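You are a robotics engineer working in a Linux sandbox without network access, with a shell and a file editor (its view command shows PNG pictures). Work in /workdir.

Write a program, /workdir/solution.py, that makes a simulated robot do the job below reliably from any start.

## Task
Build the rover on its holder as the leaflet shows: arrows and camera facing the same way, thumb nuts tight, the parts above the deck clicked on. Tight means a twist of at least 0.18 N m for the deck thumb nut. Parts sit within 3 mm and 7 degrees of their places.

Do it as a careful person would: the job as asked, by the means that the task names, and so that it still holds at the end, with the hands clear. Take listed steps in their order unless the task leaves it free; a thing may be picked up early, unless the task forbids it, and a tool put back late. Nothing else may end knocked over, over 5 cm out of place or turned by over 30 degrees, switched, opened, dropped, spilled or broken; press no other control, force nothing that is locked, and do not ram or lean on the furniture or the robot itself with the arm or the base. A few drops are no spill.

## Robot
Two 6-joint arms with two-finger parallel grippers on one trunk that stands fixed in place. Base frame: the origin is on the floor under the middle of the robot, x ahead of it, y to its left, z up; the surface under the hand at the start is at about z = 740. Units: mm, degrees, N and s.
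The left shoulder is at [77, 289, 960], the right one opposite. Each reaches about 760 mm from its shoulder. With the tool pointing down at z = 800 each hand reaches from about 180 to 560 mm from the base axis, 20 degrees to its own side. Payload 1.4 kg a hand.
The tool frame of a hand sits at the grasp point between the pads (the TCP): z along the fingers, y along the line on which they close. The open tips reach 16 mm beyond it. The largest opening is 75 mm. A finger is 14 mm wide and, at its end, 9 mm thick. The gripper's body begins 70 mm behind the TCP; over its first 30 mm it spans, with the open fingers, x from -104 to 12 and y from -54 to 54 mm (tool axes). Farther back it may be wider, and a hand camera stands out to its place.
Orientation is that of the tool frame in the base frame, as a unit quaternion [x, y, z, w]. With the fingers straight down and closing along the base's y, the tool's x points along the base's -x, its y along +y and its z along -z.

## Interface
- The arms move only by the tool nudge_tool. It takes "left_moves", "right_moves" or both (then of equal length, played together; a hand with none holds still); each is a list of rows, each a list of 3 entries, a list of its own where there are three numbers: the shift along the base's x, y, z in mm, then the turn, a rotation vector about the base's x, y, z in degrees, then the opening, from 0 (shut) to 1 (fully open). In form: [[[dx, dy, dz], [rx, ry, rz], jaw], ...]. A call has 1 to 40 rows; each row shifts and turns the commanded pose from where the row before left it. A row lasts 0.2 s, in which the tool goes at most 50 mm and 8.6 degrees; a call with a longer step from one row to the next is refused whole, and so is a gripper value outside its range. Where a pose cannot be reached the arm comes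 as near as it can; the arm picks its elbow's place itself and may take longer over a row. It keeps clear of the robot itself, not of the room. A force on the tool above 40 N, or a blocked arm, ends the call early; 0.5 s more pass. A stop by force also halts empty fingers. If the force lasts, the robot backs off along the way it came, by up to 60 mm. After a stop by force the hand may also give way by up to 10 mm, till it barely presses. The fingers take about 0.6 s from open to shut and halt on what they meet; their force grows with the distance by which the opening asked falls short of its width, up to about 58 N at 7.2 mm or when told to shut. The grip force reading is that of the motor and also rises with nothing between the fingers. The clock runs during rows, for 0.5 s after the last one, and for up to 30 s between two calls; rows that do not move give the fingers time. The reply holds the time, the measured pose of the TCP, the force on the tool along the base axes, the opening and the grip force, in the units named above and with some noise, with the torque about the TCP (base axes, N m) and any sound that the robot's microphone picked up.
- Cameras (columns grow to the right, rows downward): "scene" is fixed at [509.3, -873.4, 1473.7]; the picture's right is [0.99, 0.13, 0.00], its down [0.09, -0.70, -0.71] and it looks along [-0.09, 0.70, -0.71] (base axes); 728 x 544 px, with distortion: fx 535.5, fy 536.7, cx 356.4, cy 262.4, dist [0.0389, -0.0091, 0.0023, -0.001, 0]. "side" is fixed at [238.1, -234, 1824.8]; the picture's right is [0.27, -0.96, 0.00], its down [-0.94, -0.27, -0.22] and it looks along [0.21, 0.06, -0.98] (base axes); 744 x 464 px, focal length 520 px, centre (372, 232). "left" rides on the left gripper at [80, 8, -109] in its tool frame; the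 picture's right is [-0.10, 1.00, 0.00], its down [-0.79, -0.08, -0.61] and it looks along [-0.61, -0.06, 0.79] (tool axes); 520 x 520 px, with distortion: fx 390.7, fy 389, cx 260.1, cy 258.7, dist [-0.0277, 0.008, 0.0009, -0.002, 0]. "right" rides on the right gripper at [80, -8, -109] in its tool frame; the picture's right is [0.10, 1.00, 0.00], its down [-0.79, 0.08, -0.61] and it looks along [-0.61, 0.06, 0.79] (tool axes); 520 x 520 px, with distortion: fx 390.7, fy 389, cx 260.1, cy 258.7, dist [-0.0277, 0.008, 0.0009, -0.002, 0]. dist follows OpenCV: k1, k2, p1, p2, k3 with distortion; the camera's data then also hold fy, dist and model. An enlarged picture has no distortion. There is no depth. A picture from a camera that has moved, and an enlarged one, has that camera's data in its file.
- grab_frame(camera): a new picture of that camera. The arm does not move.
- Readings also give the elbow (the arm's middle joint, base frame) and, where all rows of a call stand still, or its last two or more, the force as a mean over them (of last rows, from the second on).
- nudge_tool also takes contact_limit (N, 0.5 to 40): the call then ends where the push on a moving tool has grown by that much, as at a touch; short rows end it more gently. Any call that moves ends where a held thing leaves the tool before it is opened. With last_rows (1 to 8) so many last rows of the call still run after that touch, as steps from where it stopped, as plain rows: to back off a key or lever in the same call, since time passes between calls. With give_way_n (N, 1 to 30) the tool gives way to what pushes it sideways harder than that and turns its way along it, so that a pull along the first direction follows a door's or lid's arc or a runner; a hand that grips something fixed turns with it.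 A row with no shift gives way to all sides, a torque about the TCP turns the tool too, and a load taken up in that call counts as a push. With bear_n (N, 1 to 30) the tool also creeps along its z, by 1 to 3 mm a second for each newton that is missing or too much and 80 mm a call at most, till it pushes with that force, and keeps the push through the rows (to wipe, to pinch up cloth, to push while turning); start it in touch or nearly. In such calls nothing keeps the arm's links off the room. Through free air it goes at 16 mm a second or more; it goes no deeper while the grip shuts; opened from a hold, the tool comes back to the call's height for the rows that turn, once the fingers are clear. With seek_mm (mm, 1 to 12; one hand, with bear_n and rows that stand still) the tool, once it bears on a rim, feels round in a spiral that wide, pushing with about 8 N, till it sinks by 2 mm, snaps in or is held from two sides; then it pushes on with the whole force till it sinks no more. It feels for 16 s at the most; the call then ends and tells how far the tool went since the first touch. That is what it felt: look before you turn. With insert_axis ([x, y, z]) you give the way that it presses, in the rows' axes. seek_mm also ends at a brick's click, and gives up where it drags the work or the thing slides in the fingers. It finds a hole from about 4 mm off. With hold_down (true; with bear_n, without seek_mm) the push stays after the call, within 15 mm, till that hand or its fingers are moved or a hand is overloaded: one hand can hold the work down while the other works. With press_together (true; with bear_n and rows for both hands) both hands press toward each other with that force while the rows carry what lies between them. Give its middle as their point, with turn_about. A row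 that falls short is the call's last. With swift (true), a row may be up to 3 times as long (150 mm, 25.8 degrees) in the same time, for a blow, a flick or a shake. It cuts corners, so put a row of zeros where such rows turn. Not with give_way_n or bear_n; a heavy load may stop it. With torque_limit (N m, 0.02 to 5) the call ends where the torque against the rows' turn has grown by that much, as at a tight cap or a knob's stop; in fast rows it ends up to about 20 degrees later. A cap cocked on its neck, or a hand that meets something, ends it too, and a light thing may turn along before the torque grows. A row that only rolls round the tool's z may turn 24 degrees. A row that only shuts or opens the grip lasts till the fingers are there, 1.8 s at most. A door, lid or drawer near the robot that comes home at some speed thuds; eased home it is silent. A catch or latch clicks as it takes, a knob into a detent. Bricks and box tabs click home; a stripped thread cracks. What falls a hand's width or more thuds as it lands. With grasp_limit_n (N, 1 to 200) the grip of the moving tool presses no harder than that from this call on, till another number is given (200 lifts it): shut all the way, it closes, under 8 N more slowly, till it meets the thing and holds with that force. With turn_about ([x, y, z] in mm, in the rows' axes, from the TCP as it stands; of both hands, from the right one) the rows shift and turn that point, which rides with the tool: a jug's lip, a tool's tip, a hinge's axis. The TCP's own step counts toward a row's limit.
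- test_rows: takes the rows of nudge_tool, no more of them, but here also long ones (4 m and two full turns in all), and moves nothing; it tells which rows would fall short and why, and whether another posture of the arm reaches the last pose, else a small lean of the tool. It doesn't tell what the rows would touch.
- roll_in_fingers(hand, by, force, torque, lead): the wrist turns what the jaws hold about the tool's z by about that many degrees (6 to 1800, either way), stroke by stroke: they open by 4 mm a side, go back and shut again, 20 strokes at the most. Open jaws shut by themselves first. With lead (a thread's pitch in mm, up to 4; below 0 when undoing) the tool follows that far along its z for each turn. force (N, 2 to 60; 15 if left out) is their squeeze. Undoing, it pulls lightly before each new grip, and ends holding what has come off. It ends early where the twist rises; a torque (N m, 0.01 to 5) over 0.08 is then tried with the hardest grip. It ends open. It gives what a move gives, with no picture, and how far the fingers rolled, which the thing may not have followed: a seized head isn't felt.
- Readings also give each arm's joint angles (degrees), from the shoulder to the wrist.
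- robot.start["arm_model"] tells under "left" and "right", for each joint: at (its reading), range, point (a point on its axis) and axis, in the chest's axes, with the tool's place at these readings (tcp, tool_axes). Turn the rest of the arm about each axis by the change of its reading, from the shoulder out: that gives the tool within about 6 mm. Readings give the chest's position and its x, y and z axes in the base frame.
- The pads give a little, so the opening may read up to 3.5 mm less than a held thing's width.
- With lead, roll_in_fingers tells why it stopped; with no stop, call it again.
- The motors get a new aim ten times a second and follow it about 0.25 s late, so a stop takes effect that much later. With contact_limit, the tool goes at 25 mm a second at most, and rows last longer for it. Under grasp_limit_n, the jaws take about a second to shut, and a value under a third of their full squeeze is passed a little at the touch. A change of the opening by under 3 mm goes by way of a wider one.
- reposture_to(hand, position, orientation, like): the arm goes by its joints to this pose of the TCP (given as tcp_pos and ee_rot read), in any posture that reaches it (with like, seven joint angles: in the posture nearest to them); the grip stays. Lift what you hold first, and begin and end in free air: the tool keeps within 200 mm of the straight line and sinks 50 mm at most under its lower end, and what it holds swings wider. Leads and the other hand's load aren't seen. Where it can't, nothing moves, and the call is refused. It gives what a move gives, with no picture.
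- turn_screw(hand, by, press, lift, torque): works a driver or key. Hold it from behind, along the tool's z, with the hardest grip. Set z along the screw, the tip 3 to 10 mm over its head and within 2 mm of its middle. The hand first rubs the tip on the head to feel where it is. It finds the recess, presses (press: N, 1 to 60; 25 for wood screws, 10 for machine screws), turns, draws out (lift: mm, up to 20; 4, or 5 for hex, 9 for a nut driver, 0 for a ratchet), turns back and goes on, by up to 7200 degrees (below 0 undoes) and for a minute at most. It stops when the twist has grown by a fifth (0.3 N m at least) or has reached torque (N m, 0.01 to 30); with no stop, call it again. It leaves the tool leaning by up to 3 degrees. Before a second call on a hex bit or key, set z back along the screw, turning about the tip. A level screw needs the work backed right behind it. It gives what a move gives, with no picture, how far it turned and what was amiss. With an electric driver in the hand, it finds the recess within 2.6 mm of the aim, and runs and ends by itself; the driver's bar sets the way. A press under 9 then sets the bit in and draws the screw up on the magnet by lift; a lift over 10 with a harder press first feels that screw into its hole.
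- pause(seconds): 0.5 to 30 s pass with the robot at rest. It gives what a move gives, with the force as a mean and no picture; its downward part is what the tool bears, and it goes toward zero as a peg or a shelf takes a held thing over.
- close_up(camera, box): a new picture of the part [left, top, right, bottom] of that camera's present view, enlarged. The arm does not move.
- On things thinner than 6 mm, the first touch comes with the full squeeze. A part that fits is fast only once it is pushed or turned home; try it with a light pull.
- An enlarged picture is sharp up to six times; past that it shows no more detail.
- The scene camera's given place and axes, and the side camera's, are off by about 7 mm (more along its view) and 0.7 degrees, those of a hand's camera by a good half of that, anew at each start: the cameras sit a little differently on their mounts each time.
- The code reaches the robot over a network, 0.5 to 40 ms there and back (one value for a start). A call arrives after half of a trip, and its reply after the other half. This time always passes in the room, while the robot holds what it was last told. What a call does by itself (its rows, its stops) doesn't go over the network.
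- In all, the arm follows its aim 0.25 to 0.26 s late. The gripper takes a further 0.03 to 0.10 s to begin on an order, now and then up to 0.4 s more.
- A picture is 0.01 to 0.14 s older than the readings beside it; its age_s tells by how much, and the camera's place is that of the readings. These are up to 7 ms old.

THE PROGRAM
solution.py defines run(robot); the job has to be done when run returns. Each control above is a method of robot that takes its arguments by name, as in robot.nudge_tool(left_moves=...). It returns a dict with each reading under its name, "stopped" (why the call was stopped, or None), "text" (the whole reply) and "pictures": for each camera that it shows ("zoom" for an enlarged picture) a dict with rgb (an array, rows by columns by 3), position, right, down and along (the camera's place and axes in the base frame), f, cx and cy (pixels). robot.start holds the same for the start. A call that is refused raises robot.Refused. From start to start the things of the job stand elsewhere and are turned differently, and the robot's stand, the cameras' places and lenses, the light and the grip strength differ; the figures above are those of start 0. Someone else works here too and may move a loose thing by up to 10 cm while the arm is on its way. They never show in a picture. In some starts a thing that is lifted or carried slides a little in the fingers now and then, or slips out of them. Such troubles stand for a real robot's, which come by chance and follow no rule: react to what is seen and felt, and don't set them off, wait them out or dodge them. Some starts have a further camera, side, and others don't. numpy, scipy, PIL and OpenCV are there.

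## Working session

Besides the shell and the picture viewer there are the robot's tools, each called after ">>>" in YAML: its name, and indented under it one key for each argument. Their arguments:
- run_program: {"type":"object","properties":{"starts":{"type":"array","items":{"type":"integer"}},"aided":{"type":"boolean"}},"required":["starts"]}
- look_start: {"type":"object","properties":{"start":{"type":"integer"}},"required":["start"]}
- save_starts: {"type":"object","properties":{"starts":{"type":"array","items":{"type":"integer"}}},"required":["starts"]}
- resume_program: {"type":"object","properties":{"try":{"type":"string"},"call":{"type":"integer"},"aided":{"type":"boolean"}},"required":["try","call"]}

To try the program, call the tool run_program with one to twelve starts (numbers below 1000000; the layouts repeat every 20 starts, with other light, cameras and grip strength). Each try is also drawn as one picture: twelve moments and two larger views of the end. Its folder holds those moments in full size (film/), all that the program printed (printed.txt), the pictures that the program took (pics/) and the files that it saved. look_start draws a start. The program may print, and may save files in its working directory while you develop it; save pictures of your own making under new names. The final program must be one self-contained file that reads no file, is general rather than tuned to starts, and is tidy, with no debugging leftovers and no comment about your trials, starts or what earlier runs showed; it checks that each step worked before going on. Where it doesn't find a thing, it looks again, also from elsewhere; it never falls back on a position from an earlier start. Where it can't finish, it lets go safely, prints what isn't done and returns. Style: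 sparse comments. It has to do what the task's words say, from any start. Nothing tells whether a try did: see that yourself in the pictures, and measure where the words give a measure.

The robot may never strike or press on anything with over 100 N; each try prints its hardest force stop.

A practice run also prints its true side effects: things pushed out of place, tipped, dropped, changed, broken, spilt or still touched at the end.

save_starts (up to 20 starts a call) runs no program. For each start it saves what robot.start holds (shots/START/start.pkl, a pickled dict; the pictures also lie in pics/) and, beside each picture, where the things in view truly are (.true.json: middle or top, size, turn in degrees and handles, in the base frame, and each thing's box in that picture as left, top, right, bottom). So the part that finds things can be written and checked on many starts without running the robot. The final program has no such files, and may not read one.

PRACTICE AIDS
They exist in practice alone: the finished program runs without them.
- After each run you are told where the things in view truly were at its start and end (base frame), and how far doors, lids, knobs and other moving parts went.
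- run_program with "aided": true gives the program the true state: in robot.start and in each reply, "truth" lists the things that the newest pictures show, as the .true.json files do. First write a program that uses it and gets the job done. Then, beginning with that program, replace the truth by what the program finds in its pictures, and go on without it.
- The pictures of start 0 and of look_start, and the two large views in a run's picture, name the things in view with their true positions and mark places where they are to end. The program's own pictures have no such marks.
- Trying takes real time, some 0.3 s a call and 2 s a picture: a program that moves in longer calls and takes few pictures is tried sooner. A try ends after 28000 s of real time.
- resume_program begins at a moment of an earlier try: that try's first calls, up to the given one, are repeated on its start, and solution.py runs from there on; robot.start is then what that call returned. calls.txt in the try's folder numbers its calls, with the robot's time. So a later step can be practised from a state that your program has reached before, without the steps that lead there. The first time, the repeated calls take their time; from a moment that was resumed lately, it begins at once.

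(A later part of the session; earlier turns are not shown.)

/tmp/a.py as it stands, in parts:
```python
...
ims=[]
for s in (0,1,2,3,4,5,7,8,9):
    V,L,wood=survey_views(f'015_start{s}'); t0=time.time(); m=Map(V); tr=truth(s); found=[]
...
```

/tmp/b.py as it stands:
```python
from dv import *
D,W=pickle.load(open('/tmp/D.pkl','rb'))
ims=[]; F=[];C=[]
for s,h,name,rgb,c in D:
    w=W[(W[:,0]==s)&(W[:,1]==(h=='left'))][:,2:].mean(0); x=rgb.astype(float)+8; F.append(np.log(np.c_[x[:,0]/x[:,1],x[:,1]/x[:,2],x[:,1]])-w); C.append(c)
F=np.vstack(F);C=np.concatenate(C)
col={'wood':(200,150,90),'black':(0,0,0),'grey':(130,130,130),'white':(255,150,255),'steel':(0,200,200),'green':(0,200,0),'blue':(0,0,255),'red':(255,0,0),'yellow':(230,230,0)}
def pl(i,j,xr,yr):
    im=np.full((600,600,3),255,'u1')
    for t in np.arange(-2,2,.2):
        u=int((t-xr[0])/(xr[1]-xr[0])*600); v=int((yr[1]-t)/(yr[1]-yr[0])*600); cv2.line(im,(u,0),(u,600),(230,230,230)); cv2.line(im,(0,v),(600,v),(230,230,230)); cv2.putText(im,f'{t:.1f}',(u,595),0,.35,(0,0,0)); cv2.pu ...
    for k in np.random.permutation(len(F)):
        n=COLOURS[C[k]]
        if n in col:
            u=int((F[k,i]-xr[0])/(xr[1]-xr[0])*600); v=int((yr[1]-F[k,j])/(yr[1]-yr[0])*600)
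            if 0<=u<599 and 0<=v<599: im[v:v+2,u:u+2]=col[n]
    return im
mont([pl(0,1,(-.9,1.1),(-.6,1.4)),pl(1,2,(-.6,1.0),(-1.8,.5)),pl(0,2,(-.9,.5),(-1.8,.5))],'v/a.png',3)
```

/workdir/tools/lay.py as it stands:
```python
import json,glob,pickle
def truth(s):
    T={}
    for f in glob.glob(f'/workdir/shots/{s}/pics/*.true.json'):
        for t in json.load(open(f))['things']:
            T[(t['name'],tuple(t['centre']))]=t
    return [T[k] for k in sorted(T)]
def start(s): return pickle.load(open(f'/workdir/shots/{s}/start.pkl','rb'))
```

```bash
cd /workdir; cp /tmp/a.py dev/ident.py; sed 's/for s in (0,1,2,3,4,5,7,8,9)/for s in (1,)/' dev/ident.py > /tmp/b.py; cat py; PYTHONPATH=tools python3 -m cProfile -s tottime /tmp/b.py | head -30 | cut -c1-150; nproc; env | grep -i thread
```

```text
#!/bin/bash
cd /workdir; tools/build.sh; OMP_NUM_THREADS=1 OPENBLAS_NUM_THREADS=1 PYTHONPATH=$PYTHONPATH:/workdir/tools:/workdir exec python3 "$@"
         2936 function calls (2887 primitive calls) in 0.143 seconds

   Ordered by: internal time

   ncalls  tottime  percall  cumtime  percall filename:lineno(function)
        2    0.121    0.060    0.121    0.060 {built-in method builtins.compile}
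       10    0.006    0.001    0.006    0.001 {method 'read' of '_io.BufferedReader' objects}
       35    0.003    0.000    0.005    0.000 <frozen importlib._bootstrap_external>:1621(find_spec)
      7/1    0.003    0.000    0.143    0.143 <frozen importlib._bootstrap>:911(_load_unlocked)
        3    0.001    0.000    0.001    0.000 {built-in method marshal.loads}
     19/3    0.001    0.000    0.142    0.047 <frozen importlib._bootstrap>:480(_call_with_frames_removed)
        2    0.001    0.000    0.001    0.000 {built-in method _imp.create_dynamic}
       49    0.000    0.000    0.000    0.000 {built-in method posix.stat}
      5/1    0.000    0.000    0.143    0.143 <frozen importlib._bootstrap_external>:1017(exec_module)
      354    0.000    0.000    0.000    0.000 {method 'rstrip' of 'str' objects}
       10    0.000    0.000    0.000    0.000 {built-in method _io.open_code}
      172    0.000    0.000    0.001    0.000 <frozen importlib._bootstrap_external>:131(_path_join)
        2    0.000    0.000    0.000    0.000 {built-in method _imp.exec_dynamic}
        5    0.000    0.000    0.130    0.026 <frozen importlib._bootstrap_external>:1090(get_code)
        8    0.000    0.000    0.000    0.000 {built-in method builtins.__build_class__}
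        1    0.000    0.000    0.008    0.008 pickle.py:1(<module>)
        1    0.000    0.000    0.000    0.000 _compat_pickle.py:1(<module>)
      8/1    0.000    0.000    0.143    0.143 <frozen importlib._bootstrap>:1349(_find_and_load)
        8    0.000    0.000    0.005    0.001 <frozen importlib._bootstrap>:1240(_find_spec)
        8    0.000    0.000    0.005    0.001 <frozen importlib._bootstrap_external>:1519(_get_spec)
       10    0.000    0.000    0.000    0.000 {method '__exit__' of '_io._IOBase' objects}
        8    0.000    0.000    0.000    0.000 <frozen importlib._bootstrap>:304(acquire)
        8    0.000    0.000    0.000    0.000 <frozen importlib._bootstrap>:426(_get_module_lock)
        1    0.000    0.000    0.000    0.000 pickle.py:404(_Pickler)
      106    0.000    0.000    0.001    0.000 __init__.py:330(_compile)
2Traceback (most recent call last):
  File "<frozen runpy>", line 203, in _run_module_as_main
  File "<frozen runpy>", line 88, in _run_code
    main()
    ~~~~^^
    runctx(code, globs, None, options.outfile, options.sort)
    ~~~~~~^^^^^^^^^^^^^^^^^^^^^^^^^^^^^^^^^^^^^^^^^^^^^^^^^^
    return _pyprofile._Utils(Profile).runctx(statement, globals, locals,
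           ~~~~~~~~~~~~~~~~~~~~~~~~~~~~~~~~~^^^^^^^^^^^^^^^^^^^^^^^^^^^^
                                             filename, sort)
                                             ^^^^^^^^^^^^^^^
    prof.runctx(statement, globals, locals)
    ~~~~~~~~~~~^^^^^^^^^^^^^^^^^^^^^^^^^^^^
    exec(cmd, globals, locals)
    ~~~~^^^^^^^^^^^^^^^^^^^^^^
  File "/tmp/b.py", line 1, in <module>
    from dv import *
  File "/workdir/tools/dv.py", line 2, in <module>
    from lib import *
  File "/workdir/lib.py", line 5, in <module>
    import cv2
ModuleNotFoundError: No module named 'cv2'
Exception ignored on flushing sys.stdout:
BrokenPipeError: [Errno 32] Broken pipe
```

```bash
cd /workdir; ./py -m cProfile -s tottime /tmp/b.py | head -26 | cut -c1-150
```

```text
1 91 [] MISSED [('wheel drive', [625.0, 325.0, 762.0])] rej [('wheel', [636.0, 328.0], 0.8399999737739563, 0.7)]
         6740945 function calls (6713894 primitive calls) in 93.285 seconds

   Ordered by: internal time

   ncalls  tottime  percall  cumtime  percall filename:lineno(function)
     5136   26.032    0.005   27.360    0.005 lib.py:560(gather)
    12627   18.089    0.001   24.729    0.002 lib.py:185(hides)
   313601    5.373    0.000    5.373    0.000 {method 'reduce' of 'numpy.ufunc' objects}
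     2568    4.295    0.002    4.454    0.002 numeric.py:1002(tensordot)
    80001    2.533    0.000    3.023    0.000 lib.py:46(apply)
     4440    2.254    0.001   21.897    0.005 lib.py:447(edge_points)
      116    2.204    0.019   61.981    0.534 lib.py:550(slide)
   146661    1.922    0.000    2.135    0.000 _methods.py:98(_clip)
     7488    1.686    0.000    3.915    0.001 lib.py:488(<genexpr>)
    23942    1.557    0.000    4.383    0.000 lib.py:355(project)
    11232    1.379    0.000    1.379    0.000 {remap}
        6    1.210    0.202    4.967    0.828 lib.py:608(__init__)
     1872    1.157    0.001    7.014    0.004 lib.py:480(find_edges)
    48593    1.024    0.000    3.261    0.000 lib.py:41(inv)
    36961    0.866    0.000    2.147    0.000 _linalg.py:2623(norm)
      312    0.834    0.003   21.335    0.068 lib.py:531(refine)
    53148    0.828    0.000    2.134    0.000 lib.py:30(pose)
   335822    0.627    0.000    2.628    0.000 fromnumeric.py:51(_wrapfunc)
     7235    0.576    0.000    1.355    0.000 lib.py:370(inside)
    15408    0.539    0.000    1.328    0.000 lib.py:561(<genexpr>)
```

```bash
cd /workdir && wc -l src/*.py tools/* dev/*.py
```

```text
     86 src/10_base.py
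    119 src/20_shape.py
    120 src/25_parts.py
    256 src/30_fit.py
    121 src/35_table.py
    199 src/40_arm.py
      0 tools/__pycache__
      2 tools/build.sh
     59 tools/dev0.py
    127 tools/dv.py
     24 tools/kin0.py
      8 tools/lay.py
     16 tools/mont.py
     12 tools/plot.py
     43 dev/collect.py
     15 dev/d.py
     12 dev/f.py
     14 dev/fitp.py
     31 dev/ident.py
     29 dev/models.py
   1293 totalwc: tools/__pycache__: Is a directory
```

```bash
cd /workdir && cat src/10_base.py src/20_shape.py src/25_parts.py
```

```text
"""Builds the rover: finds the parts by fitting their shapes to camera pictures, then fits them in the leaflet's order."""
import functools
import itertools

import cv2
import numpy as np
from scipy.optimize import least_squares
from scipy.spatial import ConvexHull
from scipy.spatial.transform import Rotation

TABLE = 740.0
UP = np.array([0.0, 0.0, 1.0])
DEG = np.pi / 180


# ---------------------------------------------------------------- poses

def spin(axis, degrees):
    """Rotation matrices about a coordinate axis, for one angle or an array of them."""
    a = np.asarray(degrees, float) * DEG
    i, j = (axis + 1) % 3, (axis + 2) % 3
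    R = np.zeros(a.shape + (3, 3))
    R[..., axis, axis] = 1
    R[..., i, i] = R[..., j, j] = np.cos(a)
    R[..., j, i] = np.sin(a)
    R[..., i, j] = -np.sin(a)
    return R


def pose(p=(0, 0, 0), R=np.eye(3)):
    p, R = np.asarray(p, float), np.asarray(R, float)
    T = np.zeros(np.broadcast_shapes(p.shape[:-1], R.shape[:-2]) + (4, 4))
    T[..., :3, :3], T[..., :3, 3], T[..., 3, 3] = R, p, 1
    return T


def flat(x, y, z, yaw=0.0):
    return pose((x, y, z), spin(2, yaw))


def inv(T):
    R = np.swapaxes(T[..., :3, :3], -1, -2)
    return pose(-(R @ T[..., :3, 3:])[..., 0], R)


def apply(T, X):
    return np.asarray(X, float) @ np.swapaxes(T[..., :3, :3], -1, -2) + (T[:3, 3] if T.ndim == 2 else T[..., None, :3, 3])


def shifted(T, d):
    T = T.copy()
    T[..., :3, 3] += d
    return T


def twist_pose(v):
    """Pose from a shift in mm and a rotation vector in degrees."""
    v = np.asarray(v, float)
    return pose(v[..., :3], Rotation.from_rotvec(v[..., 3:] * DEG).as_matrix())


def pose_twist(T):
    return np.concatenate([T[..., :3, 3], Rotation.from_matrix(T[..., :3, :3]).as_rotvec() / DEG], -1)


def yaw_of(T):
    return np.arctan2(T[1, 0] - T[0, 1], T[0, 0] + T[1, 1]) / DEG


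def angle(a, b):
    return np.arccos(np.clip(np.sum(unit(a) * unit(b), -1), -1, 1)) / DEG


def norm(v):
    return np.linalg.norm(v, axis=-1)


def unit(v):
    v = np.asarray(v, float)
    return v / np.maximum(norm(v), 1e-9)[..., None]


def wrap(a, period=360.0):
    return (a + period / 2) % period - period / 2


# ---------------------------------------------------------------- shapes

COLOURS = ['wood', 'black', 'grey', 'white', 'steel', 'green', 'blue', 'red', 'yellow', 'beech', 'any']


class Solid:
    """A convex piece of one colour. Its edges are 'all' used, only the 'outline', that of its 'walls', or 'none'."""

    def __init__(self, points, colour, edges='all'):
        hull = ConvexHull(np.asarray(points, float))
        self.points, self.colour, self.kind = hull.points[hull.vertices], colour, edges
        self.planes = np.unique(hull.equations.round(5), axis=0)
        self.faces = np.concatenate([hull.points[hull.simplices], hull.equations[:, None, :3]], 1)
        face, side = np.nonzero(hull.neighbors > np.arange(len(hull.simplices))[:, None])
        a, b = hull.equations[face, :3], hull.equations[hull.neighbors[face, side], :3]
        ends = [hull.points[hull.simplices[face, (side + k) % 3]] for k in (1, 2)]
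        bend = angle(a, b)
        level = np.maximum(np.abs(a[:, 2]), np.abs(b[:, 2])) > 0.9999
        keep = (bend > 0.3) & (edges != 'none') & ~(level & (edges == 'walls'))
        self.edges = np.stack(ends + [a, b], 1)[keep]
        self.sharp = (bend[keep] > 40) & (edges == 'all')

    def moved(self, T):
        return Solid(apply(T, self.points), self.colour, self.kind)


class Mark:
    """A closed line on a flat face: the rim of a hole or of a printed patch."""

    def __init__(self, points, colour, normal=UP):
        self.points, self.colour, self.normal = np.asarray(points, float), colour, np.asarray(normal, float)
        n = np.tile(self.normal, (len(self.points), 1))
        self.edges = np.stack([self.points, np.roll(self.points, -1, 0), n, n], 1)
        self.sharp = np.ones(len(n), bool)

    def moved(self, T):
        return Mark(apply(T, self.points), self.colour, T[:3, :3] @ self.normal)


def ring(r, z, at=(0, 0), n=32):
    a = np.arange(n) * 2 * np.pi / n
    r = r / np.sqrt(np.cos(np.pi / n))
    return np.c_[at[0] + r * np.cos(a), at[1] + r * np.sin(a), np.full(n, float(z))]


def square(hx, hy, z, at=(0, 0)):
    return np.array([[at[0] + i * hx, at[1] + j * hy, z] for i, j in ((1, 1), (-1, 1), (-1, -1), (1, -1))], float)


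def lathe(profile, colour, at=(0, 0), edges='all', n=32):
    return Solid(np.vstack([ring(r, z, at, n) for r, z in profile]), colour, edges)


def block(hx, hy, z0, z1, colour, at=(0, 0), round_=0.0, edges='all'):
    corners = np.vstack([square(hx - round_, hy - round_, z, at) for z in (z0 + round_, z1 - round_)])
    if round_:
        signs = np.sign(corners - corners.mean(0))
        steps = unit([s for s in itertools.product((0, 1), repeat=3) if any(s)])
        corners = (corners[:, None] + 1.04 * round_ * signs[:, None] * steps).reshape(-1, 3)
        corners = np.clip(corners, [at[0] - hx, at[1] - hy, z0], [at[0] + hx, at[1] + hy, z1])
    return Solid(corners, colour, 'outline' if round_ and edges == 'all' else edges)


class Shape:
    """Solids and marks that move as one body."""

    def __init__(self, pieces):
        self.pieces = pieces
        self.solids = [p for p in pieces if isinstance(p, Solid)]
        self.edges = np.concatenate([p.edges for p in pieces])
        self.sharp = np.concatenate([p.sharp for p in pieces])
        owner = np.concatenate([np.full(len(p.edges), i) for i, p in enumerate(pieces)])
        self.middles = np.array([p.points.mean(0) for p in pieces])[owner]
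        self.colours = np.array([COLOURS.index(p.colour) for p in pieces])[owner]
        self.points = np.vstack([s.points for s in self.solids])
        self.centre = (self.points.min(0) + self.points.max(0)) / 2
        self.radius = norm(self.points - self.centre).max()
        self.balls = np.array([[*s.points.mean(0), norm(s.points - s.points.mean(0)).max()] for s in self.solids])

    @functools.lru_cache(maxsize=None)
    def skin(self, spacing):
        """Points spread over the surface, with their normals and colours."""
        faces = np.concatenate([s.faces for s in self.solids])
        colours = np.concatenate([np.full(len(s.faces), COLOURS.index(s.colour)) for s in self.solids])
        sides = faces[:, 1:3] - faces[:, :1]
        area = np.cumsum(norm(np.cross(sides[:, 0], sides[:, 1]))) / 2
        k = np.searchsorted(area, np.arange(0, area[-1], spacing ** 2))
        u = np.arange(len(k))[:, None] * [0.7548777, 0.5698403] % 1
        u = np.where(u.sum(1, keepdims=True) > 1, 1 - u, u)
        X, normals, colours = faces[k, 0] + np.einsum('ij,ijk->ik', u, sides[k]), faces[k, 3], colours[k]
        for mark in self.pieces:
            if isinstance(mark, Mark):
                sense = np.cross(mark.edges[:, 1] - mark.points, X[:, None] - mark.points) @ mark.normal
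                on = (np.abs((X - mark.points[0]) @ mark.normal) < 0.2) & (np.abs(np.sign(sense).sum(1)) == len(mark.points))
                colours[on] = COLOURS.index(mark.colour)
        bare = self.gap(X + 0.3 * normals) > 0
        return X[bare], normals[bare], colours[bare]

    def hides(self, eye, X, grow=-0.15):
        """Which of the points X lie behind or inside the body, seen from eye."""
        out = np.zeros(len(X), bool)
        rays = X - eye
        ways = unit(rays)
        for solid, ball in zip(self.solids, self.balls):
            to = ball[:3] - eye
            near = np.nonzero(~out & (to @ to - (ways @ to) ** 2 < (ball[3] + max(grow, 0)) ** 2))[0]
            if len(near):
                slope = rays[near] @ solid.planes[:, :3].T
                slope[np.abs(slope) < 1e-9] = 1e-9
                t = -(solid.planes[:, :3] @ eye + solid.planes[:, 3] - grow) / slope
                enter = np.where(slope < 0, t, 0).max(1)
                out[near] = enter < np.where(slope > 0, t, 1).min(1).clip(max=1)
        return out

    def gap(self, X):
        """Roughly how far the points X are from the body; below zero inside it."""
        return np.min([(X @ s.planes[:, :3].T + s.planes[:, 3]).max(-1) for s in self.solids], 0)


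# ---------------------------------------------------------------- the kit

X_AXIS, Y_AXIS = np.eye(3)[:2]
Z_TO_Y = pose(R=spin(0, -90))
PLATE = 4.0
CHASSIS_TOP = TABLE + 28
STUDS = [spin(2, way)[:, 0] * 87 for way in (270, 30, 150)]
STUD_TOP = 55.0
DECK_TOP = 44.0
PINS = [(i * 22, 52 + j * 14) for i in (-1, 1) for j in (-1, 1)]


def plate(colour, arrow):
    """The six-sided plate of chassis and deck, its top at z = 0, its arrow pointing along -y."""
    rim = []
    for k in range(6):
        sides = spin(2, [90 + 60 * k, 150 + 60 * k])[:, :2, 0]
        corner = np.linalg.solve(sides, np.roll([95, 103], k) - 6.2)
        rim += list(corner + 6.2 * spin(2, np.linspace(90, 150, 4) + 60 * k)[:, :2, 0])
    return [Solid([[x, y, z] for x, y in rim for z in (0, -PLATE)], colour),
            Mark([[-11, -arrow, 0.1], [11, -arrow, 0.1], [0, -arrow - 20, 0.1]], 'yellow')]


def pocket(T, hx, hy, height):
    walls = []
    for k, (a, b) in enumerate([(hx, hy), (hy, hx)] * 2):
        section = ((b, 0), (b + 2.65, 0), (b + 2.65, height), (b + 1.4, height), (b, height - 2.1))
        wall = Solid([[x, y, z] for x in (-a - 2.65, a + 2.65) for y, z in section], 'blue')
        walls.append(wall.moved(T @ flat(0, 0, 0, 90 * k)))
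    return walls


def peg(half, z0, z1, colour, at=(0, 0)):
    return Solid(np.vstack([square(half, half, z0, at), square(half, half, z1 - 2.4, at),
                            square(half - 1.2, half - 1.2, z1, at)]), colour)


def drive_pieces():
    def axle(y):
        return pose((-11, y, 12.45)) @ Z_TO_Y

    roller = lathe([(2.9, -8.5), (4.5, -3), (4.5, 3), (2.9, 8.5)], 'black', edges='outline', n=10)
    roller = roller.moved(pose((23.15, 0, 0), spin(0, 90)))
    spoke = block(4.7, 2.7, -2.9, 2.9, 'white', (20.7, 0), edges='outline')
    pieces = [block(22.4, 17.4, 0, 24.7, 'black', round_=1.5),
              lathe([(3.7, 17.4), (3.7, 27.8)], 'yellow', edges='walls', n=12).moved(axle(0)),
              lathe([(18.45, 27.8), (18.45, 46.9)], 'white', n=24).moved(axle(0))]
    for k in range(12):
        row = axle(32.9 if k % 2 else 42.9) @ flat(0, 0, 0, 30 * k)
        pieces += [roller.moved(row), spoke.moved(row @ flat(0, 0, 0, 30))]
    return pieces


@functools.lru_cache(maxsize=None)
def hand_shape(gap, whole=False):
    """The fingers and the gripper's body; the whole hand also has its motor and the camera on its rod."""
    levels = ((15.4, -7.3, 2.75, 0.2, 2.5), (-11.2, -28.4, 7.6, 0.7, 4), (-58.5, -78, 27.1, 5.3, 10))
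    pieces = []
    for s in (-1, 1):
        cuts = [[[x, s * (gap / 2 + y), z] for x, y in ((6.8, 0), (6.8, front), (back, inner), (back, outer))]
                for z, back, front, inner, outer in levels]
        pieces += [Solid(cuts[k] + cuts[k + 1], 'black', 'walls') for k in (0, 1)]
    pieces.append(block(58, max(54, gap / 2 + 27), -100, -55, 'black', (-46, 0), edges='none'))
    if whole:
        pieces += [lathe([(38, -100), (38, -205)], 'black', (-44, 0), n=8), block(45, 14, -116, -100, 'black', (30, 0)),
                   block(13, 21, -26, 1, 'black').moved(pose((80, 0, -109), spin(1, -37.6)))]
    return Shape(pieces)


class Kind:
    """A sort of thing: its shape, the ways down in which it can rest, and the turns that leave it the same or alike."""

    def __init__(self, name, pieces, downs=(-UP,), period=360, alike=0, two_ended=False):
        self.name, self.shape, self.period, self.alike, self.two_ended = name, Shape(pieces), period, alike, two_ended
        self.colour = pieces[0].colour
        self.downs = unit(downs)

    def resting(self, down, x=0.0, y=0.0, yaw=0.0):
        """Its pose with its middle over a place on the table."""
        lean = np.cross(down, -UP)
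        axis = unit(lean) if norm(lean) > 1e-6 else X_AXIS
        R = spin(2, yaw) @ Rotation.from_rotvec(axis * angle(down, -UP) * DEG).as_matrix()
        middle = R @ self.shape.centre
        return pose((x - middle[0], y - middle[1], TABLE - (self.shape.points @ R[2]).min()), R)


CHASSIS = Kind('chassis', plate('blue', 48) + pocket(flat(0, -3.9, 0), 34, 17, 8) +
               [wall for k in range(3) for wall in pocket(flat(0, 0, 0, 120 * k) @ flat(0, 72.2, 0), 23.2, 18.3, 7.6)] +
               [lathe([(3, 0), (3, STUD_TOP - 3), (2.2, STUD_TOP)], 'steel', at[:2], n=16) for at in STUDS] +
               [Mark(ring(3.5, 0, (x, 30)), 'any') for x in (-52.5, 52.5)], alike=60)
DECK = Kind('deck', plate('white', 40) + [Mark(ring(3.5, 0, at[:2]), 'any') for at in STUDS] +
            [peg(8, 0, 23, 'white', (0, -2)), peg(4.5, 0, 10, 'white', (50, -22))] +
            [lathe([(3.55, 0), (3.55, 4)], 'yellow', at, n=16) for at in PINS] +
            [lathe([(1.6, 4), (1.6, 9.5), (0.9, 11)], 'yellow', at, n=12) for at in PINS], alike=60)
BATTERY = Kind('battery', [block(32.7, 15.85, 0, 24, 'green', round_=2.4), Mark(square(25.1, 11.1, 24.05), 'white')],
               (-UP, UP, Y_AXIS, -Y_AXIS, X_AXIS, -X_AXIS), 180)
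DRIVE = Kind('wheel drive', drive_pieces(),
             ((0, -0.33, -0.94), (0, -0.33, 0.94), -Y_AXIS, Y_AXIS, (-0.94, -0.33, 0), (0.99, 0.1, 0)))
SPACER = Kind('spacer', [lathe([(8, 0), (8, 40)], 'yellow'), Mark(ring(3.55, 40), 'any'), Mark(ring(3.55, 0), 'any', -UP)],
              (-UP, X_AXIS), 0, two_ended=True)
NUT = Kind('thumb nut', [lathe([(13.75, 2), (13.75, 14.4)], 'black', edges='outline'),
                         lathe([(8, 0), (8, 2)], 'black', edges='none', n=12),
                         Mark(ring(4.75, 14.45), 'yellow'), Mark(ring(3.2, 14.45), 'any')], (-UP, UP, X_AXIS), 0)
BUTTON = Kind('stop button', [lathe([(15.05, 0), (15.05, 16.25)], 'yellow'),
                              lathe([(14.5, 19.8), (15.5, 20.8), (15.5, 26.7), (13.2, 28.8), (7.7, 30.4), (1, 31)], 'red',
                                    edges='outline')], (-UP, UP, X_AXIS), 0)
BOARD = Kind('driver board', [block(28, 20, 0, 1.4, 'green'), block(9.7, 10, 1.4, 17.9, 'steel')] +
             [block(4, 7, 1.4, 7.7, 'white', (x, 0)) for x in (-22.1, 22.1)] +
             [block(11.3, 2, 1.4, 2.7, 'black', (0, y)) for y in (-15.5, 15.5)] +
             [Mark(ring(2.07, 1.4, (x, y - 52), 16), 'any') for x, y in PINS],
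             (-UP, UP, (0, 0.86, 0.52), (0, -0.86, 0.52)), 180)
MAST = Kind('mast', [block(17, 17, 0, 30, 'grey', round_=2.9), block(8, 8, 28, 86.2, 'grey', round_=1.3),
                     peg(4.5, 86.2, 95.2, 'grey')], (-UP, X_AXIS, (0.98, 0, 0.19)), 90)
CAMERA = Kind('camera', [block(12.6, 12.6, 0, 16.8, 'black', round_=2), block(17, 8, 16.8, 46, 'black', (0, 2.4), 2),
                         lathe([(7, -13.5), (7, -5.6)], 'black', n=20).moved(pose((0, 0, 31.6)) @ Z_TO_Y)],
              (-UP, UP, X_AXIS, -X_AXIS, (0, 1, 0.07), -Y_AXIS), alike=180)
REST = Kind('wheel rest', [block(115, 20, 0, 20, 'wood')], period=180)
KIT = {BATTERY: 1, DRIVE: 3, SPACER: 3, NUT: 3, BUTTON: 1, BOARD: 1, MAST: 1, CAMERA: 1}
```

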